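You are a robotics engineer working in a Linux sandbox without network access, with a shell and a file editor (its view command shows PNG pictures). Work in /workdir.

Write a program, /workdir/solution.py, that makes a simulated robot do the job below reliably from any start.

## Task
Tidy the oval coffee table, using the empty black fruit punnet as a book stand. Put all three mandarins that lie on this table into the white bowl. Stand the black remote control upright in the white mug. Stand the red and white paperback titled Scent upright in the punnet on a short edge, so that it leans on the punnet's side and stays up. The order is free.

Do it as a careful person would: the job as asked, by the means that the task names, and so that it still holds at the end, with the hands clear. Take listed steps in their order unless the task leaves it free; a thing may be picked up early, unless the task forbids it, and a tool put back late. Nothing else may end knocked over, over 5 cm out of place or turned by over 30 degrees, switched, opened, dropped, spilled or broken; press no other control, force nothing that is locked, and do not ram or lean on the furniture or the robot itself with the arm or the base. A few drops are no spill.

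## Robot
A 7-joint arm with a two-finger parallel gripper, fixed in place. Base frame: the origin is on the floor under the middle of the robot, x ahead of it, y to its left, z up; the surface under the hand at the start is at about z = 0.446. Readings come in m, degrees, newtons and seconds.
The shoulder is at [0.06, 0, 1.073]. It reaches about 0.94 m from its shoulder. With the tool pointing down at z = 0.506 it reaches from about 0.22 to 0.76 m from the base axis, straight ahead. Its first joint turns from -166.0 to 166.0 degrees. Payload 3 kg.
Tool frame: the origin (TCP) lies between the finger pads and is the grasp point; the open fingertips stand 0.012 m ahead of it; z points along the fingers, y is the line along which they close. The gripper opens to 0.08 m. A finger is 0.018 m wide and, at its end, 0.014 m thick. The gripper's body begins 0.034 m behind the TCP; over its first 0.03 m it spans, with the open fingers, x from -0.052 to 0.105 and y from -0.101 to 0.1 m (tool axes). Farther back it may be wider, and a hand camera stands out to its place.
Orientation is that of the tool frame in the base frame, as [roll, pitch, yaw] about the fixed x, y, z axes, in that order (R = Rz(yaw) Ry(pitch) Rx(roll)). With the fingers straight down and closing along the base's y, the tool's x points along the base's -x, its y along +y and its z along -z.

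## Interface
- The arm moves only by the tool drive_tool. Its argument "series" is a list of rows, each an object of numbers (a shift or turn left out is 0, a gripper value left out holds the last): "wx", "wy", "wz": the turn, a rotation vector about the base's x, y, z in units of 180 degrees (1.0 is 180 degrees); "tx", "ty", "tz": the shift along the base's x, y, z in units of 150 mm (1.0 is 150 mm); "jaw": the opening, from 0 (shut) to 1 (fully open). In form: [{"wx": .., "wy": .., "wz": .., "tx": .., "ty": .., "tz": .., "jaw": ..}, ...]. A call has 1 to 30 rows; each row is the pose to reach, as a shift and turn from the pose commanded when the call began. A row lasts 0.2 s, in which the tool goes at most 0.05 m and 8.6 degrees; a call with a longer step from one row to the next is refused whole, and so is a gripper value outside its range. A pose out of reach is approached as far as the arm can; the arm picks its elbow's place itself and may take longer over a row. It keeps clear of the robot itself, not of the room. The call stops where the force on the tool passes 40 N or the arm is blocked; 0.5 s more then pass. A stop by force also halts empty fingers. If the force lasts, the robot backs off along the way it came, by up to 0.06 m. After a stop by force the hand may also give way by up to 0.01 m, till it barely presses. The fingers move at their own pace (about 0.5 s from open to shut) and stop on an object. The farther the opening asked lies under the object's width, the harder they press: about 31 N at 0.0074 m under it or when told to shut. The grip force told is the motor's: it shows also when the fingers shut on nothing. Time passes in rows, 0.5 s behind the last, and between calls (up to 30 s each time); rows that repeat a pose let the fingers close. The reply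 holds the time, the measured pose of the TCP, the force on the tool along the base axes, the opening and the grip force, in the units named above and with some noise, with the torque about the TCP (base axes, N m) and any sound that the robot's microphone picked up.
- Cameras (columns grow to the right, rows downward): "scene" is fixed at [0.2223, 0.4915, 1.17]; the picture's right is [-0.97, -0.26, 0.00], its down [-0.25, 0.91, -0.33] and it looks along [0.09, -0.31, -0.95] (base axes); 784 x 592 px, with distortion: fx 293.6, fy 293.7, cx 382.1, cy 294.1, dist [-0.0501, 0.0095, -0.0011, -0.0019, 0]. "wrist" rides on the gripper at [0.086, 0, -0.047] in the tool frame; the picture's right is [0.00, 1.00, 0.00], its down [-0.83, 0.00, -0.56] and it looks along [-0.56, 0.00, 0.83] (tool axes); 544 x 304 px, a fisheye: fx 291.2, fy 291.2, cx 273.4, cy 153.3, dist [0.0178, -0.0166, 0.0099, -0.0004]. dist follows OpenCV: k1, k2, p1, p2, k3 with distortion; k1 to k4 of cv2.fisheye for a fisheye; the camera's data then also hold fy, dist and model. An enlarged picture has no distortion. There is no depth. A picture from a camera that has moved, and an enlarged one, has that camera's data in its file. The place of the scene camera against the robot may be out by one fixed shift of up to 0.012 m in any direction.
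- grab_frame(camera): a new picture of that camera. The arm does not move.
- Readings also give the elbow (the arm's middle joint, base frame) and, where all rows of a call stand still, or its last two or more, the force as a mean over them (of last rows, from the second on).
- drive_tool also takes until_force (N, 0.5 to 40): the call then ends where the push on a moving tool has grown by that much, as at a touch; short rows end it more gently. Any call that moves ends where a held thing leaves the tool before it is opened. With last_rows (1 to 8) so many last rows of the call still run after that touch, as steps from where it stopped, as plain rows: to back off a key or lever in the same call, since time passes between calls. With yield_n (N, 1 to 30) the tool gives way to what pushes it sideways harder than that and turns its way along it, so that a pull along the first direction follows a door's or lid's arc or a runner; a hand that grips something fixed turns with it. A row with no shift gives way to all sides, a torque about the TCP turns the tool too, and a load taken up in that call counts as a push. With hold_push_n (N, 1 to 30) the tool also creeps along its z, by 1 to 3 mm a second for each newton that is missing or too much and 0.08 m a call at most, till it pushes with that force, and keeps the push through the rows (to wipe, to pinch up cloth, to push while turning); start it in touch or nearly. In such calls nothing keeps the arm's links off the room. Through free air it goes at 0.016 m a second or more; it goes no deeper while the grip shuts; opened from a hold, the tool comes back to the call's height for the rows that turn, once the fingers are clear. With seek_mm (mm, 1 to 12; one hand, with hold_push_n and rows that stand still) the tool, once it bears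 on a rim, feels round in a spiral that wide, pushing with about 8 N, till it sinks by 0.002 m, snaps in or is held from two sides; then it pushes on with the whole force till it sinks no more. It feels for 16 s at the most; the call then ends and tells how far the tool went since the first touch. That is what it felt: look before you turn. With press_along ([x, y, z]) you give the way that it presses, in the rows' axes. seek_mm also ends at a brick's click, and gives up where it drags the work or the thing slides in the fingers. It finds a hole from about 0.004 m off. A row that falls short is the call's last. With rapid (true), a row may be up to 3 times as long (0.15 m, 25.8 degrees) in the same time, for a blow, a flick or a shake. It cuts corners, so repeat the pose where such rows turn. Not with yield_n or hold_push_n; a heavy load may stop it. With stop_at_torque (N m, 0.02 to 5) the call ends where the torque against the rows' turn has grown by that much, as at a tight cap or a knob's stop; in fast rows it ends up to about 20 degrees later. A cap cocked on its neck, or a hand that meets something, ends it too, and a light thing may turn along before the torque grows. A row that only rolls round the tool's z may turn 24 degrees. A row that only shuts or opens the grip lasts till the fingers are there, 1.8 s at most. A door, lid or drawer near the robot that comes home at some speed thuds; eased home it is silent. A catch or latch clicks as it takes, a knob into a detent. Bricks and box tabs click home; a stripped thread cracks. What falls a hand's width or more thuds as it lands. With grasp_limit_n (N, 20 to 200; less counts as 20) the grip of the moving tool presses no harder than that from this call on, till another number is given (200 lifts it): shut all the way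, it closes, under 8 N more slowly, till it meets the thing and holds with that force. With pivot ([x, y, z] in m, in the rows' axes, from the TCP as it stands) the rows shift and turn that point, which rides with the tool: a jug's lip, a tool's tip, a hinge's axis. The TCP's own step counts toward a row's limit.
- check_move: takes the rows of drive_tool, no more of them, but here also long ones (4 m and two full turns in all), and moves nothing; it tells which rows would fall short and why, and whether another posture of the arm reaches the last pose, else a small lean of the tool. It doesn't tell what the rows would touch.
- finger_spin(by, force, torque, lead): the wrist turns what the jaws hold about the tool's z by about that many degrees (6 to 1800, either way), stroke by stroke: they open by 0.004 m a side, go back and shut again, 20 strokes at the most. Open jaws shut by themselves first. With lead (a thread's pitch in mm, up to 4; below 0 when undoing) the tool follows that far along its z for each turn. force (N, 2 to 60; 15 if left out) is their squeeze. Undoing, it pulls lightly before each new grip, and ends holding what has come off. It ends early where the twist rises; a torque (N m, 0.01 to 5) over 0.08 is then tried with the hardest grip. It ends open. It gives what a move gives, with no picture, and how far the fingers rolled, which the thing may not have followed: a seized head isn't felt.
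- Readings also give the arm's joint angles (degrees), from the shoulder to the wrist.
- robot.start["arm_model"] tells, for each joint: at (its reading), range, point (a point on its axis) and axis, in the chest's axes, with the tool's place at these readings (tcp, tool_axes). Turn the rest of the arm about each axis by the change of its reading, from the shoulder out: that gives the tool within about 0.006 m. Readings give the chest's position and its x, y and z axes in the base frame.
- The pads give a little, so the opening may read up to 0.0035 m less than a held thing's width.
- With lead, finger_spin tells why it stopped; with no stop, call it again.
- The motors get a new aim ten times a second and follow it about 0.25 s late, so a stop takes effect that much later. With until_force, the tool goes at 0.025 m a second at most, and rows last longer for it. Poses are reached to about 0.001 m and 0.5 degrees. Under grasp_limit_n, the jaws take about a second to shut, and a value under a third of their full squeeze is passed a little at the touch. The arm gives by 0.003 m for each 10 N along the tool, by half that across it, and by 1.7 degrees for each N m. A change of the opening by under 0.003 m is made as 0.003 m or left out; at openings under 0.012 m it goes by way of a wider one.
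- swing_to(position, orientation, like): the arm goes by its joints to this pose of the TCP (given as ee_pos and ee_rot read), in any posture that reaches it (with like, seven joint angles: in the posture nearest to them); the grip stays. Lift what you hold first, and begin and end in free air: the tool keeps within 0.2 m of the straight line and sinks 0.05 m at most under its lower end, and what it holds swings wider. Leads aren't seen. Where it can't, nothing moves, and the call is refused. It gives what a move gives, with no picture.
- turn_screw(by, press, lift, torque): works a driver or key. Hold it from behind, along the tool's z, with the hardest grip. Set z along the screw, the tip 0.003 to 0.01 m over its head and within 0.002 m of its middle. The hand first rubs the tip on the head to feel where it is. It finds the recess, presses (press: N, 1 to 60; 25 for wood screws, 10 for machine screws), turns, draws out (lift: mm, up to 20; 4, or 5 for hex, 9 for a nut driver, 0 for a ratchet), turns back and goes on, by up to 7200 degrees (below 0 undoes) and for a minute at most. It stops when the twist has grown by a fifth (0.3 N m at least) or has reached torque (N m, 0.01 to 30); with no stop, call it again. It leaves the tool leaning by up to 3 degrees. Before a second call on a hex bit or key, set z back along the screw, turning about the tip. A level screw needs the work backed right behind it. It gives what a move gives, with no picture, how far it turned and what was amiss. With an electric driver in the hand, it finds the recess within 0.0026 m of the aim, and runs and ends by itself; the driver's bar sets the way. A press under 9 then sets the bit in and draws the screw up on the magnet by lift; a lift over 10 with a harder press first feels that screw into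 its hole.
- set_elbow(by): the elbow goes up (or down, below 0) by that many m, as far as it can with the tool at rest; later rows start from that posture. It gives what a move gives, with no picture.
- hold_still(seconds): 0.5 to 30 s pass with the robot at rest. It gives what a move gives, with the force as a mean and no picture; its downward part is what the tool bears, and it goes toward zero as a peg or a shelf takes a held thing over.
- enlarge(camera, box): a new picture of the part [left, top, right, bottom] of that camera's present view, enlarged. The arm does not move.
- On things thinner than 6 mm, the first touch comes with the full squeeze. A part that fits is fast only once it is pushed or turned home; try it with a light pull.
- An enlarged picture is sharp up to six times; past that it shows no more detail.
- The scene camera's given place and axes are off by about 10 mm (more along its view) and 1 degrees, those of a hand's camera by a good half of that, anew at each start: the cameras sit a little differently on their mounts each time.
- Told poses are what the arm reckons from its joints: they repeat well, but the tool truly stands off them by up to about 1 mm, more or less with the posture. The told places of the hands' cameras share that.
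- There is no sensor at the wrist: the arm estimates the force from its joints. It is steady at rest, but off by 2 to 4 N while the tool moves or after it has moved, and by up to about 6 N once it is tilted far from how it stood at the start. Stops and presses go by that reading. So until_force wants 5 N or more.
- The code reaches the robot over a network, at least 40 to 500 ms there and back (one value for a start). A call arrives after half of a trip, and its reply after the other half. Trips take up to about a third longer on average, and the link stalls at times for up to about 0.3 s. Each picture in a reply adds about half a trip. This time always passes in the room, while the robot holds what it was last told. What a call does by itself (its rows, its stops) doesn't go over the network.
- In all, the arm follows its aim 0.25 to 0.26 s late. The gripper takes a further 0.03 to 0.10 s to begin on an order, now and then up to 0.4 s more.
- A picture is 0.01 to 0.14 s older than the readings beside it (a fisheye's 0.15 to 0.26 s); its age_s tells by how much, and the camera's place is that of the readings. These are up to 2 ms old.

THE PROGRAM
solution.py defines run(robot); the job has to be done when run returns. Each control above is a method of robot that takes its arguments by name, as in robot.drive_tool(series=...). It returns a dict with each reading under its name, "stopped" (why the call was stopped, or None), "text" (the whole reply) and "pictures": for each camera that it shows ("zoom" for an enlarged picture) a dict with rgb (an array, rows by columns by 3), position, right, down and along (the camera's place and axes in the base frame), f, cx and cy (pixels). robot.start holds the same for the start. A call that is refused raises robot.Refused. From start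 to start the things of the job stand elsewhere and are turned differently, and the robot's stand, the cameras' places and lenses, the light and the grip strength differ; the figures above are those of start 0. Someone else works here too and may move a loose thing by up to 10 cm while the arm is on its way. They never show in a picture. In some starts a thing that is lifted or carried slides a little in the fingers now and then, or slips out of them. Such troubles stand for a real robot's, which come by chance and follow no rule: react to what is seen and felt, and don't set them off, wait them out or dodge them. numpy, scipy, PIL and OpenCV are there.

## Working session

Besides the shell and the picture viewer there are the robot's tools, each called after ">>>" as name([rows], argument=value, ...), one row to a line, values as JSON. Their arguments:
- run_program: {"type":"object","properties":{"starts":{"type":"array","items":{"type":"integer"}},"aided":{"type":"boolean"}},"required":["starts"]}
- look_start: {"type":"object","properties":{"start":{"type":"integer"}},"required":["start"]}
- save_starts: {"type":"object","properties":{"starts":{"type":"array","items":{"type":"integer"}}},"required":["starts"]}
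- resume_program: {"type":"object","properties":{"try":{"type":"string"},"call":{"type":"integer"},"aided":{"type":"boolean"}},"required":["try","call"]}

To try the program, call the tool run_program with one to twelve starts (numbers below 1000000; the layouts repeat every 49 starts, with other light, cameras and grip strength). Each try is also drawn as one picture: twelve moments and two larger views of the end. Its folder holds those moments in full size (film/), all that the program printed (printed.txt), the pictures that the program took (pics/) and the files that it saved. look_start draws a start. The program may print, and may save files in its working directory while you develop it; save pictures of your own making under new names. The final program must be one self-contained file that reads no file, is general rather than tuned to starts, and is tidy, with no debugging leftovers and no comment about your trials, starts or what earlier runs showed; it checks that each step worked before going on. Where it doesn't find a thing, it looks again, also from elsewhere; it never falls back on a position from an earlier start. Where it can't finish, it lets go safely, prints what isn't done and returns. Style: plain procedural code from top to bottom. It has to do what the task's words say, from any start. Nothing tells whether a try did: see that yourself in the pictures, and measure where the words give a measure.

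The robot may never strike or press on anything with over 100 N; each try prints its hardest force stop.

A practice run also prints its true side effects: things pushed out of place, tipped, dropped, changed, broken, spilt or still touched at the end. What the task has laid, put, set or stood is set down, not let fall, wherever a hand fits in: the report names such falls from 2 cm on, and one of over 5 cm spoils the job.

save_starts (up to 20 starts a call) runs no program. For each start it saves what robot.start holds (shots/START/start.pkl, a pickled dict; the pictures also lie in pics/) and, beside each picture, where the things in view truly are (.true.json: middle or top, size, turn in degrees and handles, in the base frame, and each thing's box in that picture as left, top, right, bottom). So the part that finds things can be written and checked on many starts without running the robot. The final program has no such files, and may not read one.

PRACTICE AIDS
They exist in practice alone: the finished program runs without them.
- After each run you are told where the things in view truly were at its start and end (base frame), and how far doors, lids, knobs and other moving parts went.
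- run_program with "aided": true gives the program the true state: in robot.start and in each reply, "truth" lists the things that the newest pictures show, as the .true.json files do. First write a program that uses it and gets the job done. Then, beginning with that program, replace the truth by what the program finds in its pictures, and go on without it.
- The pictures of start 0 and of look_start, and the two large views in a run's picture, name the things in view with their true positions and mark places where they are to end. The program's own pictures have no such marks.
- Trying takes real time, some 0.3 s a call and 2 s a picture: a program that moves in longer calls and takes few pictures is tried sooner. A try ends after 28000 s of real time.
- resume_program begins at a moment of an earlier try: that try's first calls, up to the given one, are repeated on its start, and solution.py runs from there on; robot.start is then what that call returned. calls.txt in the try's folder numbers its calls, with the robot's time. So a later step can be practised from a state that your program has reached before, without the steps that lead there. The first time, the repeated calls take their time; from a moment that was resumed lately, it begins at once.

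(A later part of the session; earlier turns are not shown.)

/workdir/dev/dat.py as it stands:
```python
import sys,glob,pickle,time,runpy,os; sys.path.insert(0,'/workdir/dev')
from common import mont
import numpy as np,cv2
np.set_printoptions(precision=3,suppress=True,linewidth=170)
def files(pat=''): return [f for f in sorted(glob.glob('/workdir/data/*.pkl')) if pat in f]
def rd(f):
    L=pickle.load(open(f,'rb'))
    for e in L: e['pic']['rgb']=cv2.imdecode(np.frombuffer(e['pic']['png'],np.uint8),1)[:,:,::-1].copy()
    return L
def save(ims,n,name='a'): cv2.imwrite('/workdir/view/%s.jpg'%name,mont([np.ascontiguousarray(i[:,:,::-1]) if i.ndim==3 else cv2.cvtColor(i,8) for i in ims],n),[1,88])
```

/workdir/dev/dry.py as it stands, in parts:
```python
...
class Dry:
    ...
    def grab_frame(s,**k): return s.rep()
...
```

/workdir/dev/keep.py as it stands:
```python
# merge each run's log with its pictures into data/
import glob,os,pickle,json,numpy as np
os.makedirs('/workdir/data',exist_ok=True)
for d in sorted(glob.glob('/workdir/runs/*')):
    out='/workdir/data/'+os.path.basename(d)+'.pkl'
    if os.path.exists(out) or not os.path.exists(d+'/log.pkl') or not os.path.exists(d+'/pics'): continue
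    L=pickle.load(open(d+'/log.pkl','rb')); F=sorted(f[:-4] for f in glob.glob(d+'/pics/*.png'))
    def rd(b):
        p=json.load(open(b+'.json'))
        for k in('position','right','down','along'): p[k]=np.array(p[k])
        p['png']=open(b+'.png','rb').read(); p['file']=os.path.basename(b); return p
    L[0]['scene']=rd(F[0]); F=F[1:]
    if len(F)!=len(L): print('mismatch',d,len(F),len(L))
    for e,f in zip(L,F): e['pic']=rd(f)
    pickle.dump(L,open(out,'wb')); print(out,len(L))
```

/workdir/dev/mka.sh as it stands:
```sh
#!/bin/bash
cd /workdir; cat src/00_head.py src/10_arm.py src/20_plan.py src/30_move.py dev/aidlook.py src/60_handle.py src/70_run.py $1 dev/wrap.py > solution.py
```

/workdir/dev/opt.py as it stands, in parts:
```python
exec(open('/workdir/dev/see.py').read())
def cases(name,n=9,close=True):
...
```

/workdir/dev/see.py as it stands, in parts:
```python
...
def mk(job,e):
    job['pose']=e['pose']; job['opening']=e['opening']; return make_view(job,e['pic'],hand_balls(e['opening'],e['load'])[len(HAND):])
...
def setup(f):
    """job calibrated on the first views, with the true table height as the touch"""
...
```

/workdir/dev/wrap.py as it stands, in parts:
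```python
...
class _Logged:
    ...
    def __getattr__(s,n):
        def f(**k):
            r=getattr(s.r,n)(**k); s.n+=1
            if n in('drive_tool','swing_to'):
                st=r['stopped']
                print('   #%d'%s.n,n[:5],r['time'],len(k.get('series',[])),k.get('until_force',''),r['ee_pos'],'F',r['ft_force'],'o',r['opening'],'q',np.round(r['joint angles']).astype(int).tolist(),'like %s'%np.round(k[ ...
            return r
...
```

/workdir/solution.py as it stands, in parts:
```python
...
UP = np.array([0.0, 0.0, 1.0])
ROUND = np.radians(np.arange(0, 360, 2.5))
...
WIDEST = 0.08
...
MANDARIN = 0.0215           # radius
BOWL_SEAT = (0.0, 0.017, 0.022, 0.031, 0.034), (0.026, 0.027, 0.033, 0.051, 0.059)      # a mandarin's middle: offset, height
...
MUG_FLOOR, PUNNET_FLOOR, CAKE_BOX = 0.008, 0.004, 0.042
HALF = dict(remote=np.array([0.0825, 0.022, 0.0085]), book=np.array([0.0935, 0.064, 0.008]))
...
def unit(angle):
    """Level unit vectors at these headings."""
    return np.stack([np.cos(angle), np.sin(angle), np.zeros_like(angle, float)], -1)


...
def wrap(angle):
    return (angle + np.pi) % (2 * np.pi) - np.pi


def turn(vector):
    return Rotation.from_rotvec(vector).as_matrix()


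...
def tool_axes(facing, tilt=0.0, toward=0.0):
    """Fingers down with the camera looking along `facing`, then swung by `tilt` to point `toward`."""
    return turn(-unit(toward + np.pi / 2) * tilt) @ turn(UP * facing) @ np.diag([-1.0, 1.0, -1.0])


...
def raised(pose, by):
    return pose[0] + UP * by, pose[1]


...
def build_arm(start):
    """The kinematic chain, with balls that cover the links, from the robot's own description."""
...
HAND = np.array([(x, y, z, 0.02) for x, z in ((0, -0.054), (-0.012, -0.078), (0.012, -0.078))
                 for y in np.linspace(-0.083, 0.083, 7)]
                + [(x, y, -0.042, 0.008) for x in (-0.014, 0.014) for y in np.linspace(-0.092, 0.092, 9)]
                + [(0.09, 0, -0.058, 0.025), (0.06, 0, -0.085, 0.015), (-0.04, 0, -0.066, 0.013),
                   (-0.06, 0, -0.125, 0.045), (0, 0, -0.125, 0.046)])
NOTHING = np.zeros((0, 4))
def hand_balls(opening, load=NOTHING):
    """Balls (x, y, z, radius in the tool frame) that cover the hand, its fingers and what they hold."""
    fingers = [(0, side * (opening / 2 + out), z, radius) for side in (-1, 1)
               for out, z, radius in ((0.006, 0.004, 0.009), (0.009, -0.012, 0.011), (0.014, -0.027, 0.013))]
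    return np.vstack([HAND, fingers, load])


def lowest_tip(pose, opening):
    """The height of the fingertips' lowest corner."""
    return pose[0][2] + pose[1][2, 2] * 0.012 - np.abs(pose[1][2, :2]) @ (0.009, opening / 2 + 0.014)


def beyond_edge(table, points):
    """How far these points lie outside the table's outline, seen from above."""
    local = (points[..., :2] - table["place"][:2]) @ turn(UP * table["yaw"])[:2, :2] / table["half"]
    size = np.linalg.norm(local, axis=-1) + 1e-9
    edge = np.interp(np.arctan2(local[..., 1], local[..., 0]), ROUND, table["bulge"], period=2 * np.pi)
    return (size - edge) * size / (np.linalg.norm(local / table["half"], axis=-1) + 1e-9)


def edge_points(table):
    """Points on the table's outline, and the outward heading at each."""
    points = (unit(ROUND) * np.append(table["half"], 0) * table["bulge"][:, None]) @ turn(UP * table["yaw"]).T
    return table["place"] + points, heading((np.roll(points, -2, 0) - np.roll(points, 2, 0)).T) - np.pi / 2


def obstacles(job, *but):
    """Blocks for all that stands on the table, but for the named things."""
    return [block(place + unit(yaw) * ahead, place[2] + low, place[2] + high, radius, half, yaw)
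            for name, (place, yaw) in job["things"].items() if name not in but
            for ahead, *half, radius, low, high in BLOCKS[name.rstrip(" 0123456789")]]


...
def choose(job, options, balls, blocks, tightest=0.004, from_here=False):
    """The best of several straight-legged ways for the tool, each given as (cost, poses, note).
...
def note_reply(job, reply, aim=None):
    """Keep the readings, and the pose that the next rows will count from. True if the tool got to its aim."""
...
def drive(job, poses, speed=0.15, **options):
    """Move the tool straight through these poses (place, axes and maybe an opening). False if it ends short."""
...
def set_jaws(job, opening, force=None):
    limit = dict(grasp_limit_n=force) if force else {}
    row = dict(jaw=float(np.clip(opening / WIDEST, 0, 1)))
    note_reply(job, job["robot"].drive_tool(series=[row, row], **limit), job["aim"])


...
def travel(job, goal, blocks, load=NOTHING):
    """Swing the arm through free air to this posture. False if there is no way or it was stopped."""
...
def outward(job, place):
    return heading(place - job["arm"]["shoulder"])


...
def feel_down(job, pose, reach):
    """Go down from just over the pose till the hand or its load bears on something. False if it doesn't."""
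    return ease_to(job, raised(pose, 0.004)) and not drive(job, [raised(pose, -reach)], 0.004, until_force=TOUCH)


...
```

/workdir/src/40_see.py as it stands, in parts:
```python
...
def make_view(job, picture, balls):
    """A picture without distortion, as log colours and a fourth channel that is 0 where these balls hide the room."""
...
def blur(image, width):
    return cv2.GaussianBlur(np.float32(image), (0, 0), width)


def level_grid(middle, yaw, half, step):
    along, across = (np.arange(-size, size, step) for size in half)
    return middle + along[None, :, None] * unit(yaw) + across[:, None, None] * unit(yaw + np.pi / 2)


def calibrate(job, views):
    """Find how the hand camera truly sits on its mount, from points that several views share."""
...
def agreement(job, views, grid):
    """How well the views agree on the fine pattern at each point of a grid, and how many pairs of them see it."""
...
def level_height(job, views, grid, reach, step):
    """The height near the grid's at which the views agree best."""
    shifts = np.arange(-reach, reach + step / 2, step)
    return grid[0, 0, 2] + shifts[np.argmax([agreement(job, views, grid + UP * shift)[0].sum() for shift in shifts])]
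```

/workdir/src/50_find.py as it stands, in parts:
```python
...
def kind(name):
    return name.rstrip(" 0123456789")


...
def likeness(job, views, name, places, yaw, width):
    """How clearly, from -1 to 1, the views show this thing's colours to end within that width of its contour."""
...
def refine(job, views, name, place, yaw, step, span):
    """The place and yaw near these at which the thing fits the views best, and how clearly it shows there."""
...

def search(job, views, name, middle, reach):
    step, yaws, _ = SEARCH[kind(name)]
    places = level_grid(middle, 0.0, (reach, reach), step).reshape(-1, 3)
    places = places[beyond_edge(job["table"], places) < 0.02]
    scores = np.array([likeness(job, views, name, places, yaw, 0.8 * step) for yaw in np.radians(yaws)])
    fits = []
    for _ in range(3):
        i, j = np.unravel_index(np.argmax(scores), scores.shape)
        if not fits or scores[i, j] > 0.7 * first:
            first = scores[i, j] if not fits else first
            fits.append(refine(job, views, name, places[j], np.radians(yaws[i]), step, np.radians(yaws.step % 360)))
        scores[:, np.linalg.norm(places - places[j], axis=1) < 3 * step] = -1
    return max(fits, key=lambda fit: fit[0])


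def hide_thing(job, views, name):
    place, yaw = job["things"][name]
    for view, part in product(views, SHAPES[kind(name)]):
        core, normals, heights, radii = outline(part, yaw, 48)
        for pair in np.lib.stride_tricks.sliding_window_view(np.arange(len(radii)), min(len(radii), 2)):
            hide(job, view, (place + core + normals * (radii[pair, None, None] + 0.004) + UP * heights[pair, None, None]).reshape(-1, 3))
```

View /workdir/view/a.jpg

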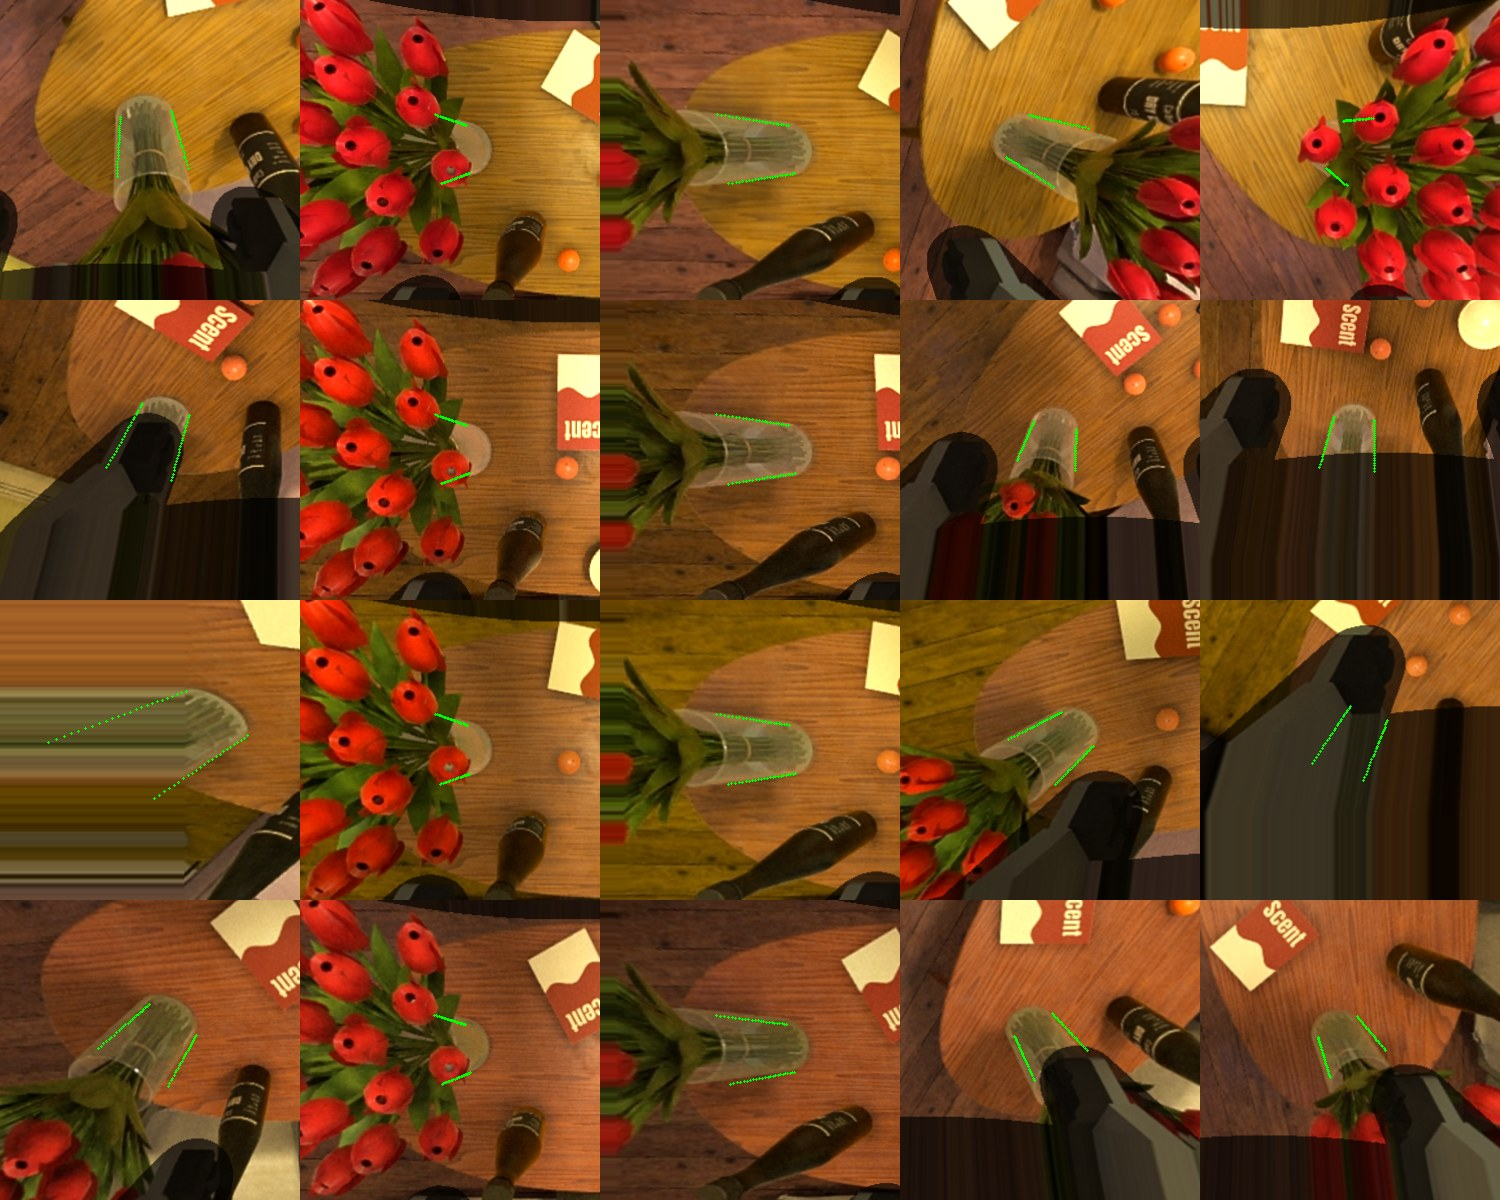

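```bash
cd /workdir; cat > src/01_shapes.py <<'E'
ORANGE, RED, WHITE, GREY, DARK, TEAL = (7, -4, 0), (6, -6, 0), (-1, 2, 1.5), (-4, 2, 1), (-1.5, -1.5, 0), (-3, 2, 1)
SHAPES = {                  # for each part: tint, offset along the thing, half sides, rings round these (height, width)
    "mandarin": [(ORANGE, 0, 0, 0, [(0.021 - 0.022 * np.cos(angle), 0.023 * np.sin(angle)) for angle in ROUND[12:61:6]])],
    "bowl": [(WHITE, 0, 0, 0, [(0.054, 0.0605)])],
    "mug": [(WHITE, 0, 0, 0, [(0.091, 0.0405)])],
    "handle": [(WHITE, 0.055, 0.012, 0.005, [(0.075, 0)])],
    "remote": [(GREY, 0, 0.0735, 0.013, [(0.006, 0.007), (0.014, 0.007)])],
    "book": [(RED, 0.034, 0.0585, 0.0625, [(0.016, 0)]), (WHITE, -0.0585, 0.034, 0.0625, [(0.016, 0)])],
    "punnet": [(DARK, 0, 0.06, 0.0305, [(0.002, 0.015), (0.086, 0.03)])],
    "box": [(TEAL, 0, 0.148, 0.093, [(0, 0), (CAKE_BOX, 0)])],
    "bottle": [(DARK, 0, 0, 0, [(0, 0.038), (0.17, 0.038), (0.25, 0.016), (0.31, 0.015)]), (DARK, 0, 0, 0, [(0.003, 0.038)])],
    "vase": [(TEAL, 0, 0, 0, [(0, 0.052), (0.15, 0.055)]), (TEAL, 0, 0, 0, [(0.003, 0.052)])],
    "tulips": [(RED, 0, 0, 0, [(0.15, 0.055), (0.3, 0.14), (0.42, 0.15)])],
    "upright remote": [(DARK, 0, 0.017, 0.004, [(0.13, 0.004), (0.168, 0.004)])],
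    "upright book": [(WHITE, 0, 0.064, 0.008, [(0.19, 0)])]}
SEARCH = {                  # step, yaws to try, least likeness
    "mandarin": (0.006, ONCE, 0.3), "bowl": (0.01, ONCE, 0.3), "mug": (0.006, ONCE, 0.3),
    "handle": (0.003, range(0, 360, 8), 0), "remote": (0.012, range(0, 180, 10), 0.25), "book": (0.018, range(0, 360, 12), 0.3),
    "punnet": (0.018, range(0, 180, 12), 0.3), "box": (0.02, range(0, 180, 10), 0.25), "bottle": (0.012, ONCE, 0.2),
    "vase": (0.016, ONCE, 0.12), "upright remote": (0.008, range(0, 180, 20), 0.3), "upright book": (0.007, range(0, 180, 6), 0.3)}
TABLE_HEIGHT, TABLE_HALF, TALLEST = 0.446, np.array([0.585, 0.29]), 0.45
OVERVIEWS = [(0.13, 0, 8), (-0.13, 0, 8), (-0.36, 0, 16), (-0.1, -70, 8), (0.05, 70, 8), (0.36, 0, 28)]       # along the table, turn, lean
E
sed -i 's/^SEARCH = {/ONCE = range(0, 360, 360)\nSEARCH = {/' src/01_shapes.py
cat >> src/40_see.py <<'E'


def fit_table(job, views, middle, half):
    """Put the table's oval where the views agree best, within these half sides round that place."""
    facing = outward(job, middle)
    grid = level_grid(middle, facing, half, 0.004)
    grid[..., 2] = level_height(job, views, grid, 0.036, 0.003)
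    agreed, pairs = agreement(job, views, grid)
    votes = blur(np.minimum(blur(agreed, 3) / (blur(pairs, 3) + 1), 0.3) - 0.15 * (pairs > 0), 2)[::3, ::3]
    around = level_grid(np.zeros(3), facing, TABLE_HALF[[0, 0]] + 0.006, 0.012)
    tables = [dict(place=np.zeros(3), yaw=facing - angle, half=TABLE_HALF, bulge=np.ones(len(ROUND))) for angle in ROUND[:72]]
    scores = np.array([cv2.filter2D(votes, -1, np.float32(beyond_edge(table, around) < 0), borderType=cv2.BORDER_CONSTANT)
                       for table in tables])
    best, row, column = np.unravel_index(np.argmax(scores), scores.shape)
    job["table"] = dict(tables[best], place=grid[3 * row, 3 * column])
    top = level_grid(job["table"]["place"], job["table"]["yaw"], 0.7 * TABLE_HALF, 0.003)
    job["table"]["place"][2] = level_height(job, views, top, 0.006, 0.0005)


def trace_edge(job, views):
    """Fit the table's outline to the smooth line along which the views show the colour to change."""
    table = job["table"]
    oval = (unit(np.linspace(0, 2 * np.pi, 5 * len(ROUND), endpoint=False)) * np.append(table["half"], 0)) @ turn(UP * table["yaw"]).T
    bulges = 1 + np.arange(-0.045, 0.045, 0.001)[:, None] / np.linalg.norm(oval, axis=1)
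    total = shown = 0
    for view in views:
        colour, seen = colours(job, view, table["place"] + oval * bulges[..., None])
        step = np.linalg.norm(cv2.blur(colour[4:] - colour[:-4], (7, 1)) @ CONTRASTS, axis=2)
        total, shown = total + step / (step + 0.2) * (seen[4:] & seen[:-4]), shown + (seen[4:] & seen[:-4])
    gains = np.tile(((total + 0.2) / (shown + 1))[:, ::5].T, (3, 1))
    bend = 0.012 * np.subtract.outer(range(len(total)), range(len(total))) ** 2
    best, links = gains[0], []
    for gain in gains[1:]:
        links.append(np.argmax(best - bend, 1))
        best = gain + np.max(best - bend, 1)
    path = [np.argmax(best)]
    for link in links[::-1]:
        path.insert(0, link[path[0]])
    path = np.convolve(path, np.array([1, 2, 3, 2, 1]) / 9, "same")[len(ROUND):2 * len(ROUND)]
    table["bulge"] = 1 + (0.001 * (path + 2) - 0.045) / np.linalg.norm(oval[::5], axis=1)
E
echo 'CONTRASTS = np.array([(1, 2, 0), (0, -2, 0.5), (0, 0, -0.5)])' >> src/01_shapes.py
python - <<'E'
s=open('/workdir/src/50_find.py').read()
a=s.index('def search'); b=s.index('def hide_thing')
s=s[:a]+'''def search(job, views, name, middle, reach):
    """The best fit of a thing on the table within that reach of the middle."""
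    step, yaws, _ = SEARCH[kind(name)]
    places = level_grid(middle, 0.0, (reach, reach), step).reshape(-1, 3)
    places = places[beyond_edge(job["table"], places) < max(beyond_edge(job["table"], middle) + 0.06, 0)]
    if kind(name) == "mandarin" and "bowl" in job["things"]:
        offsets = np.linalg.norm((places - job["things"]["bowl"][0])[:, :2], axis=1)
        places[:, 2] += np.interp(offsets, *BOWL_SEAT, right=MANDARIN) - MANDARIN
    scores = np.array([likeness(job, views, name, places, yaw, 0.8 * step) for yaw in np.radians(yaws)])
    fits, top = [], scores.max()
    while not fits or len(fits) < 3 and scores.max() > 0.75 * top:
        i, j = np.unravel_index(np.argmax(scores), scores.shape)
        fits.append(refine(job, views, name, places[j], np.radians(yaws[i]), step, np.radians(yaws.step % 360)))
        scores[:, np.linalg.norm(places - places[j], axis=1) < 3 * step] = -1
    return max(fits, key=lambda fit: fit[0])


'''+s[b:]+'''

def buttons_end(job, views, place, yaw):
    """The heading of the lying remote's end that has the red key."""
    keys = level_grid(place + UP * 2 * HALF["remote"][2], yaw, HALF["remote"][:2] - 0.008, 0.001)
    redness = sum((colour[..., 0] - colour[..., 1] - np.median(colour[..., 0] - colour[..., 1])) * seen
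                  for colour, seen in (colours(job, view, keys) for view in views))
    redness = blur(redness, 2).max(0)
    return yaw + np.pi * (redness[:30].max() > redness[-30:].max())


def find(job, views, name, middle=None, reach=0.62):
    """Note where the views show this thing, and leave it out of them for further searches. False if they don't show it."""
    score, place, yaw = search(job, views, name, job["table"]["place"] if middle is None else middle, reach)
    if score < SEARCH[kind(name)][2]:
        return False
    if name == "remote":
        yaw = buttons_end(job, views, place, yaw)
    if name == "mug":
        yaw = search(job, views, "handle", place, 0.003)[2]
    job["things"][name] = place, yaw
    hide_thing(job, views, name)
    return True


def find_all(job, views):
    """Find all things anew in these views. False if one is missing."""
    before, things = job["things"], {}
    job["things"] = things
    find(job, views, "punnet", job["table"]["place"] + UP * CAKE_BOX)
    "punnet" in things and find(job, views, "upright book", things["punnet"][0], 0.09) or find(job, views, "book")
    for name in ("box", "bowl", "mug", "bottle", "vase"):
        find(job, views, name)
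    if "vase" in things:
        things["tulips"] = things["vase"]
        hide_thing(job, views, "tulips")
    "mug" in things and find(job, views, "upright remote", things["mug"][0], 0.05) or find(job, views, "remote")
    for number in range(3):
        find(job, views, f"mandarin {number}")
    return len(things) == 12


# ---------------------------------------------------------------- looking

def take_view(job, load=NOTHING):
    note_reply(job, job["robot"].hold_still(seconds=0.5), job["aim"])
    picture = job["robot"].grab_frame(camera="wrist")["pictures"]["wrist"]
    return make_view(job, picture, hand_balls(job["opening"], load)[len(HAND):])


def viewpoint(job, target, distance, bearing, lean, axes, aside=0.0):
    """The pose, turned least from these axes, in which the camera looks down on the target, leaning along the bearing."""
    place, mount = job["mount"]
    sight = unit(bearing) * np.sin(lean) - UP * np.cos(lean)
    axes = Rotation.align_vectors(sight, axes @ mount @ (aside, 0, 1))[0].as_matrix() @ axes
    return target - sight * distance - axes @ place, axes


def look_from(job, spots, load=NOTHING):
    """A list with the view from the best of these spots (cost, pose); empty if none is in reach."""
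    plan = choose(job, [(cost, [pose], None) for cost, pose in spots], hand_balls(job["opening"], load), obstacles(job), 0.03)
    return [take_view(job, load)] if plan and travel(job, plan["joints"][0], obstacles(job), load) else []


def overview(job, table, along, swivel, lean):
    away = table["yaw"] + np.pi / 2
    target = table["place"] + unit(table["yaw"]) * along + unit(away) * 0.01
    return look_from(job, [(more / 8 + 10 * (0.69 - distance), viewpoint(job, target, distance, away, np.radians(lean + more), tool_axes(away + np.radians(swivel))))
                           for more in (0, 8, 16, -8) for distance in (0.69, 0.62)])


def first_views(job):
    """Find the table from above all that may stand on it, and look it over."""
    ceiling = dict(place=UP * (TABLE_HEIGHT + TALLEST), yaw=0.0, half=np.array([2.0, 2.0]), bulge=np.ones(len(ROUND)))
    drive(job, [raised(job["aim"], ceiling["place"][2] + 0.08 - job["aim"][0][2])], 0.2)
    ahead, foot = outward(job, job["pose"][0]), job["arm"]["shoulder"] * (1, 1, 0) + UP * TABLE_HEIGHT
    job["table"], views = ceiling, []
    for bearing in ahead + np.radians((-39, -13, 13, 39)):
        views += look_from(job, [(0, viewpoint(job, foot + unit(bearing) * 0.56, 0.7, bearing, np.radians(15), tool_axes(bearing)))])
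    calibrate(job, views)
    fit_table(job, views, foot + unit(ahead) * 0.4, (0.7, 0.95))
    table, job["table"] = job["table"], ceiling
    for spot in OVERVIEWS:
        views += overview(job, table, *spot)
    calibrate(job, views)
    fit_table(job, views, table["place"], (0.6, 0.7))
    return views


def touch_table(job):
    """The table's true height, felt with the fingertips at a free spot; None if there is no such spot."""
    table = job["table"]
    places = [place for place in level_grid(table["place"], table["yaw"], table["half"], 0.04).reshape(-1, 3)
              if beyond_edge(table, place) < -0.05]
    ways = [(np.linalg.norm(place - table["place"]), [(place + UP * height, tool_axes(outward(job, place))) for height in (0.14, 0.035, 0.012)], None)
            for place in places]
    plan = choose(job, ways, hand_balls(0.02), obstacles(job), 0.02)
    set_jaws(job, 0.02)
    if not plan or not travel(job, plan["joints"][0], obstacles(job)) or not drive(job, plan["poses"][:2], 0.1):
        return None
    touched = feel_down(job, raised(plan["poses"][2], 0.008), 0.028)
    height = lowest_tip(job["pose"], 0.02)
    drive(job, plan["poses"][:1])
    return height if touched else None
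'''
open('/workdir/src/50_find.py','w').write(s)
E
cat > dev/rec.py <<'E'


import pickle as _pickle, sys as _sys, time as _time
np.set_printoptions(precision=3,suppress=True,linewidth=170)
_LOG=[]; _take_view=take_view
def take_view(job,load=NOTHING):
    v=_take_view(job,load); f=_sys._getframe(1); tag=[]
    while f: tag.append(f.f_code.co_name+(':'+f.f_locals['name'] if f.f_code.co_name in('look_at','still_there') else '')); f=f.f_back
    if not _LOG: _LOG.append(dict(tag='start',truth=job['robot'].start.get('truth',[]),shoulder=job['arm']['shoulder']))
    tag=([t.split(':')[1] for t in tag if ':' in t]+['over' if 'first_views' not in tag else 'first' if 'overview' in tag else 'rough'])[0]
    _LOG.append(dict(tag=tag,pose=job['pose'],opening=job['opening'],truth=[x for x in job['robot'].last.get('truth',[]) if 'button' not in x['name']],load=load,time=job['reply']['time'],things=dict(job['things']),table=dict(job['table']),slip=job['camera slip'].copy()))
    _pickle.dump(_LOG,open('log.pkl','wb')); return v
E
cat > dev/gather.py <<'E'


def run(robot):
    job = {"robot": robot, "arm": build_arm(robot.start), "things": {}, "missed": [], "camera slip": np.zeros(6)}
    note_reply(job, robot.start)
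    job["mount"] = make_view(job, robot.start["pictures"]["wrist"], hand_balls(WIDEST)[len(HAND):])["mount"]
    views = first_views(job)
    ok = find_all(job, views[4:]); z=job['table']['place'][2]
    h = touch_table(job) if ok else None
    set_jaws(job, WIDEST)
    overview(job, job['table'], *OVERVIEWS[0])
    tz=[x for e in _LOG for x in e['truth'] if x['name']=='mug'][0]['foot_top_z'][0]
    print(len(views),len(job['things']),'z %.4f true %.4f touch %s'%(z,tz,h and round(h,4)))
E
sed -i 's/r=getattr(s.r,n)(\*\*k); s.n+=1/r=s.last=getattr(s.r,n)(**k); s.n+=1/' dev/wrap.py
cat > dev/mk.sh <<'E'
#!/bin/bash
cd /workdir; cat src/*.py dev/rec.py $1 dev/wrap.py > solution.py
E
sed -i 's#> solution.py#> ${OUT:-solution.py}#' dev/mka.sh
cat > /tmp/v.py <<'E'
exec(open('/workdir/dev/see.py').read())
for f in files('023')[:12]:
    L,job=setup(f); t=job['table']; job['arm']=dict(shoulder=np.array([0.06,0,1.07])); V=[mk(job,e) for e in L if e['tag'] in('rough','first')]; t0=time.process_time()
    fit_table(job,V,t['place']+(0.03,-0.02,0.01),(0.6,0.7)); d=job['table']['place']-t['place']; t1=time.process_time()
    ok=find_all(job,V); trace_edge(job,V); b=beyond_edge(t,edge_points(job['table'])[0])*1000
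    print(f[-7:-4],(d*1000).round(),np.degrees(job['table']['yaw']-t['yaw']).round(),len(job['things']),b[72::6].round().astype(int),'%.0f %.0f'%(t1-t0,time.process_time()-t1))
job['mount']=V[0]['mount']; print(viewpoint(job,t['place'],0.69,0.3,0.1,tool_axes(0.3)))
E
python /tmp/v.py; cat /tmp/dryall.txt
```

```text
164 [-64. -29.   1.] -50.0 10 [ 142  105   35  -74 -190 -128  -19   74  150  205  238  250] 2 8
216 [ -5. 161.   1.] -49.0 9 [ 373  328  253  153   29 -129 -156  -66   17   70  102  111] 2 8
t24 [ -3. 148.   1.] -50.0 10 [ 370  329  257  158   28 -127 -139  -44   35   83  122  132] 2 8
271 [ -5. 154.  -0.] -42.0 10 [ 337  291  218  118  -12 -155 -138  -42   22   65   87   84] 2 8
319 [-53.  17.   1.] -11.0 12 [ 52  26  -4 -22 -19  -1   4  15  26  30  21   3] 2 8
371 [-37.  47.  -0.] -10.0 12 [25 20 21 -4  2  4  5 14 25 31 20  3] 2 8
429 [ 79. 137.   0.] -33.0 12 [ 244  199  128   32  -88 -157 -132  -68  -16    0    8   -3] 2 8
446 [-26.  -7.  -0.] -9.0 12 [-23 -41 -47 -58 -33  -5   2   1  11  14   7   1] 2 8
497 [-26.  -7.   0.] -6.0 12 [14 17 13 -5  0  6  6  6  8  8  9  3] 2 8
548 [-29.  -7.   0.] -7.0 12 [-20 -28 -25 -31  -5   6   7   6  12  14  10   6] 2 8
598 [142.  86.   0.] -48.0 9 [ 380  334  259  161   38 -124 -170  -81    0   48   74   77] 2 8
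650 [-34.  -7.   1.] -4.0 12 [13 20 17 -3  1  3  2 -1  0 -1 -2 -6] 2 8
(array([0.534, 0.33 , 1.045]), array([[-0.839, -0.295, -0.456],
       [-0.26 ,  0.955, -0.14 ],
       [ 0.477,  0.001, -0.879]]))
```

```bash
cd /workdir; cat > /tmp/v.py <<'E'
exec(open('/workdir/dev/see.py').read())
ims=[]
for f in [files('023_start'+s)[0] for s in('164','24','429','598')]:
    L,job=setup(f); t=job['table']; job['arm']=dict(shoulder=np.array([0.06,0,1.07])); V=[mk(job,e) for e in L if e['tag'] in('rough','first')]
    g=level_grid(t['place'],outward(job,t['place']),(0.6,0.7),0.004); a,p=agreement(job,V,g); m=blur(a,3)/(blur(p,3)+1)
    C,S=map(np.array,zip(*[colours(job,v,g) for v in V])); C[~S]=np.nan; med=np.nan_to_num(np.nanmedian(C,0))
    im=cv2.applyColorMap(np.uint8(np.clip(m*400+30,0,255)),cv2.COLORMAP_JET)[...,::-1].copy(); im[np.abs(beyond_edge(t,g))<0.003]=255
    ims+=[im,np.uint8(np.clip(np.exp(med)-16,0,255))]
save(ims,4)
E
python /tmp/v.py 2>/dev/null
```

```text
(no output)
```

View /workdir/view/a.jpg

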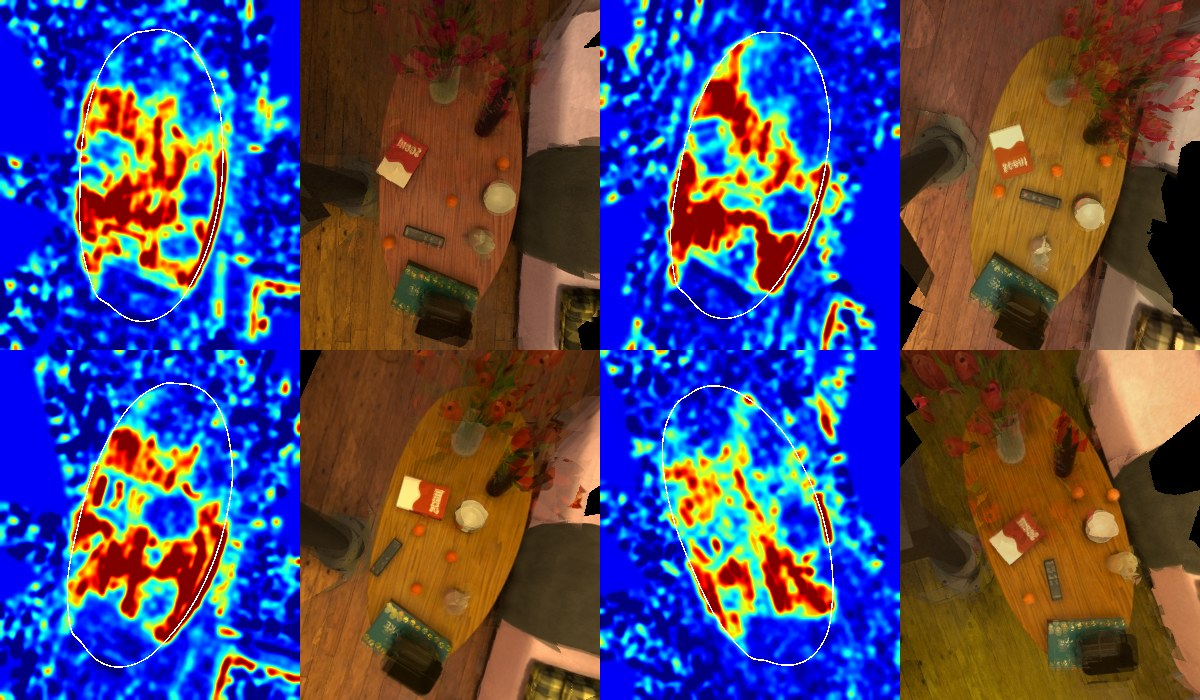

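```bash
cd /workdir; python - <<'E'
s=open('/workdir/src/40_see.py').read()
a=s.index('def fit_table'); b=s.index('def trace_edge')
s=s[:a]+'''def table_votes(job, views, grid):
    """How much each point of a grid looks like the table's top: the views agree on it, and it has that part's colour."""
    agreed, pairs = agreement(job, views, grid)
    agreed = np.clip(2.5 * blur(agreed, 3) / (blur(pairs, 3) + 1), 0, 1)
    alike = shown = 0
    for view in views:
        colour, seen = colours(job, view, grid)
        sure = seen & (blur(agreed, 4) > 0.7 * blur(agreed, 4).max())
        if sure.any():
            distance = np.linalg.norm((blur(colour, 2) - np.median(colour[sure], 0)) @ CONTRASTS * (0.4, 1, 1), axis=2)
            alike, shown = alike + seen / (1 + (distance / 0.16) ** 2), shown + seen
    return agreed + alike / (shown + 0.3)


def fit_table(job, views, middle, half):
    """Put the table's oval round the part that looks like its top, within these half sides of that place."""
    facing = outward(job, middle)
    grid = level_grid(middle, facing, half, 0.004)
    grid[..., 2] = level_height(job, views, grid, 0.036, 0.003)
    votes = blur(table_votes(job, views, grid), 2)[::3, ::3]
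    around = level_grid(np.zeros(3), facing, (0.708, 0.708), 0.012)
    tables = [dict(place=np.zeros(3), yaw=facing - angle, half=TABLE_HALF, bulge=np.ones(len(ROUND))) for angle in ROUND[:72]]
    ovals = [beyond_edge(table, around) < 0 for table in tables]
    scores = np.array([cv2.filter2D(votes, -1, oval - 0.9 * blur(oval, 4), borderType=cv2.BORDER_CONSTANT) for oval in ovals])
    best, row, column = np.unravel_index(np.argmax(scores), scores.shape)
    job["table"] = dict(tables[best], place=grid[3 * row, 3 * column])
    top = level_grid(job["table"]["place"], job["table"]["yaw"], 0.7 * TABLE_HALF, 0.003)
    job["table"]["place"][2] = level_height(job, views, top, 0.006, 0.0005)


'''+s[b:]
open('/workdir/src/40_see.py','w').write(s)
E
cat > /tmp/v.py <<'E'
exec(open('/workdir/dev/see.py').read())
for f in files('023')[:12]:
    L,job=setup(f); t=job['table']; job['arm']=dict(shoulder=np.array([0.06,0,1.07])); V=[mk(job,e) for e in L if e['tag'] in('rough','first')]; t0=time.process_time()
    fit_table(job,V[:4],t['place']+(0.03,-0.02,0.01),(0.7,0.95)); d0=job['table']['place']-t['place']; y0=np.degrees(job['table']['yaw']-t['yaw']).round()
    fit_table(job,V,t['place']+(0.03,-0.02,0.01),(0.6,0.7)); d=job['table']['place']-t['place']; t1=time.process_time()
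    ok=find_all(job,V); trace_edge(job,V); b=beyond_edge(t,edge_points(job['table'])[0])*1000
    print(f[-7:-4],(d0*1000).round(),y0,(d*1000).round(),np.degrees(job['table']['yaw']-t['yaw']).round(),len(job['things']),b[72::6].round().astype(int),'%.0f %.0f'%(t1-t0,time.process_time()-t1))
E
python /tmp/v.py; cat /tmp/dryall.txt
```

```text
164 [-25.  14.   1.] -3.0 [  9. -10.   1.] -3.0 12 [-22 -26 -25 -31  -9   5   7   4   5   4   5   5] 4 8
216 [-37.   1.  -0.] -4.0 [-153.  136.    1.] -19.0 12 [182 162 121  62  16  -6  -1   5  11  11   3 -26] 4 8
t24 [ -5. -13.   0.] -2.0 [-6. -3.  0.] -2.0 12 [ 1  1  0 -4  0  4  3  1  2  2  0 -9] 4 8
271 [ 12. -16.  -0.] -2.0 [-11. -13.  -0.] -2.0 12 [14 22 10  0  0  3  1 -1 -1 -1 -2 -9] 4 8
319 [-51.  33.   0.] -1.0 [ -0. -12.   0.] -4.0 12 [-18 -22 -21 -27  -7   2   0  -1  -1  -1  -1  -8] 4 9
371 [-13.  16.   1.] -2.0 [-14.   2.  -0.] -2.0 12 [18 22 16 -1  2  6  4  4  2  2  0 -9] 4 8
429 [-2. 13.  0.] -3.0 [-2. -2.  1.] -0.0 12 [15 22 11 -1 -1  1 -3 -3 -4 -6 -5  0] 4 8
446 [-15. -13.   1.] -1.0 [  1. -10.  -0.] -4.0 12 [-22 -33 -34 -41 -20   1   2   0   1   0   0  -8] 4 8
497 [-24.   9.  -1.] -1.0 [-15.  -3.  -0.] -1.0 12 [18 20  5 -1  1  6  6  7  9  8  5 -6] 4 9
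548 [-12. -22.  -0.] -2.0 [-17. -10.   0.] -2.0 12 [11 19  6  1  3  7  6  7  8  9  7 -5] 4 9
598 [-2. -4. -0.] 2.0 [ 9. 20. -0.] 4.0 12 [ 20  26   2   2   1   3   1  -1 -24 -49 -53 -36] 4 8
650 [-18.   5.   1.] -2.0 [-7. -5.  1.] -2.0 12 [17 21 13 -1  1  4  1 -1 -1 -3 -2 -2] 4 8
```

```bash
cd /workdir; cat /tmp/dryall.txt; pgrep -af "dry.py -q" | tail -1 | cut -c1-200; bash dev/mk.sh dev/gather.py; python -c "import ast;ast.parse(open('solution.py').read())"
```

```text
(no output)
```

>>> run_program(starts=[983,985], aided=true)

```text
start 983: the program ran to its end; ended at 88 s after 47 calls; force stops 0; side effects: none; picture: runs/026_start983/film.png
truly, at the start (base frame, m): mandarin middle [0.619, 0.459, 0.465], turned -120.0 degrees; rice bowl middle [0.437, 0.336, 0.473], turned -124.0 degrees; mandarin middle [0.669, 0.332, 0.465], turned -68.0 degrees; television remote middle [0.29, 0.333, 0.454], turned 42.0 degrees; mug middle [0.497, 0.497, 0.491], turned 144.0 degrees; paperback middle [0.432, 0.109, 0.453], turned -137.0 degrees; fruit punnet middle [0.177, 0.577, 0.531], turned -124.0 degrees; mandarin middle [0.295, 0.169, 0.465], turned -132.0 degrees; tied tulip bunch middle [0.713, -0.058, 0.662], turned -139.0 degrees; bottle cap middle [0.729, 0.142, 0.754], turned 11.0 degrees; wine bottle middle [0.729, 0.142, 0.602], turned 11.0 degrees; flower vase middle [0.69, -0.068, 0.543], turned -139.0 degrees
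truly, at the end (base frame, m): mandarin middle [0.619, 0.459, 0.465], turned -120.0 degrees; rice bowl middle [0.437, 0.336, 0.473], turned -124.0 degrees; mandarin middle [0.669, 0.332, 0.465], turned -68.0 degrees; television remote middle [0.29, 0.333, 0.454], turned 42.0 degrees; mug middle [0.497, 0.497, 0.491], turned 144.0 degrees; paperback middle [0.432, 0.109, 0.453], turned -137.0 degrees; fruit punnet middle [0.177, 0.577, 0.531], turned -124.0 degrees; mandarin middle [0.295, 0.169, 0.465], turned -132.0 degrees; bottle cap middle [0.729, 0.142, 0.754], turned 11.0 degrees; tied tulip bunch middle [0.713, -0.058, 0.662], turned -139.0 degrees
truly, parts that move: remote channel down button slides from 0 (shut) to 2 (open) mm: -0 at the start, -0 to -0 on the way, -0 at the end; remote volume down button slides from 0 (shut) to 2 (open) mm: -0 at the start, -0 to -0 on the way, -0 at the end; remote channel up button slides from 0 (shut) to 2 (open) mm: -0 at the start, -0 to -0 on the way, -0 at the end; remote volume up button slides from 0 (shut) to 2 (open) mm: -0 at the start, -0 to -0 on the way, -0 at the end; remote mute button slides from 0 (shut) to 2 (open) mm: -0 at the start, -0 to -0 on the way, -0 at the end
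10 12 z 0.4480 true 0.4450 touch 0.4461 cpu 17

start 985: the program ran to its end; ended at 86 s after 46 calls; force stops 0; side effects: none; picture: runs/026_start985/film.png
truly, at the start (base frame, m): mandarin middle [0.459, 0.324, 0.465], turned -120.0 degrees; rice bowl middle [0.721, 0.356, 0.473], turned -28.0 degrees; mandarin middle [0.614, 0.052, 0.465], turned -21.0 degrees; television remote middle [0.32, 0.312, 0.453], turned 137.0 degrees; mug middle [0.572, 0.541, 0.491], turned 1.0 degrees; paperback middle [0.503, 0.151, 0.453], turned -50.0 degrees; fruit punnet middle [0.303, 0.615, 0.531], turned -124.0 degrees; mandarin middle [0.39, 0.277, 0.465], turned -125.0 degrees; tied tulip bunch middle [0.84, -0.02, 0.661], turned -139.0 degrees; flower vase middle [0.817, -0.03, 0.542], turned -139.0 degrees; bottle cap middle [0.855, 0.181, 0.753], turned 11.0 degrees
truly, at the end (base frame, m): mandarin middle [0.459, 0.324, 0.465], turned -120.0 degrees; rice bowl middle [0.721, 0.356, 0.473], turned -28.0 degrees; mandarin middle [0.614, 0.052, 0.465], turned -21.0 degrees; television remote middle [0.32, 0.312, 0.453], turned 137.0 degrees; mug middle [0.572, 0.541, 0.491], turned 1.0 degrees; paperback middle [0.503, 0.151, 0.453], turned -50.0 degrees; fruit punnet middle [0.303, 0.615, 0.531], turned -124.0 degrees; mandarin middle [0.39, 0.277, 0.465], turned -125.0 degrees; bottle cap middle [0.855, 0.181, 0.753], turned 11.0 degrees; tied tulip bunch middle [0.84, -0.02, 0.661], turned -139.0 degrees
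truly, parts that move: remote volume down button slides from 0 (shut) to 2 (open) mm: -0 at the start, -0 to -0 on the way, -0 at the end; remote volume up button slides from 0 (shut) to 2 (open) mm: -0 at the start, -0 to -0 on the way, -0 at the end; remote channel down button slides from 0 (shut) to 2 (open) mm: -0 at the start, -0 to -0 on the way, -0 at the end; remote channel up button slides from 0 (shut) to 2 (open) mm: -0 at the start, -0 to -0 on the way, -0 at the end; remote power button slides from 0 (shut) to 2 (open) mm: -0 at the start, -0 to -0 on the way, -0 at the end; remote mute button slides from 0 (shut) to 2 (open) mm: -0 at the start, -0 to -0 on the way, -0 at the end
10 12 z 0.4455 true 0.4450 touch 0.4445 cpu 18
```

```bash
cd /workdir; python dev/keep.py; tail -12 runs/026_start983/log.txt | cut -c1-200; cat > /tmp/v.py <<'E'
exec(open('/workdir/dev/see.py').read())
L=rd(files('026_start983')[0])
save([e['pic']['rgb'] for e in L],3)
E
python /tmp/v.py
```

```text
/workdir/data/026_start983.pkl 12
/workdir/data/026_start985.pkl 12
   #35 swing 64.3 0  [0.648, 0.2167, 0.9665] F [-0.8, 1.1, -2.1] o 0.0199 q [20, 22, 3, 103, -13, 60, -48]  
   #36 swing 67.1 0  [0.5771, 0.2256, 0.7078] F [0.1, 0.2, -0.8] o 0.0199 q [24, 42, 0, 119, 0, 19, 0]  
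   #37 swing 68.7 0  [0.5769, 0.2259, 0.5877] F [1.8, -0.7, 1.5] o 0.0199 q [24, 61, 0, 107, -1, 12, 0]  
   #38 drive 70.9 7  [0.5777, 0.2261, 0.4834] F [0.1, 2.1, -1.7] o 0.0199 q [24, 79, 0, 91, -1, 10, 0]  
   #39 drive 72.3 3 8 [0.5773, 0.2261, 0.4723] F [0.1, 1.4, 0.0] o 0.0199 q [24, 81, 0, 89, -1, 10, 0]  
   #40 drive 77.2 30 5.5 [0.5773, 0.2262, 0.4581] F [1.3, 0.7, 0.3] o 0.0199 q [24, 84, 0, 86, -1, 11, 0]  STOP stopped in row 21: the force on the tool changed by as much as was asked; the commanded 
   #41 drive 79.0 5  [0.5758, 0.2253, 0.5876] F [2.2, 0.1, -1.1] o 0.0199 q [24, 61, 0, 107, -1, 12, 1]  
   #42 drive 80.5 2  [0.5763, 0.2256, 0.5877] F [0.9, 0.3, -1.9] o 0.08 q [24, 61, 0, 107, -1, 12, 1]  
   #43 swing 82.3 0  [0.5473, 0.2521, 0.6396] F [-0.1, 0.4, -2.1] o 0.08 q [25, 55, 2, 102, -2, 41, -1]  
   #44 swing 84.0 0  [0.5113, 0.2605, 0.7261] F [1.7, 0.4, -0.9] o 0.08 q [26, 49, 4, 97, -4, 71, -2]  
   #45 swing 86.5 0  [0.638, 0.1293, 1.0496] F [-0.1, 0.2, 0.1] o 0.08 q [22, 30, -5, 77, -11, 104, -24]  
10 12 z 0.4480 true 0.4450 touch 0.4461
```

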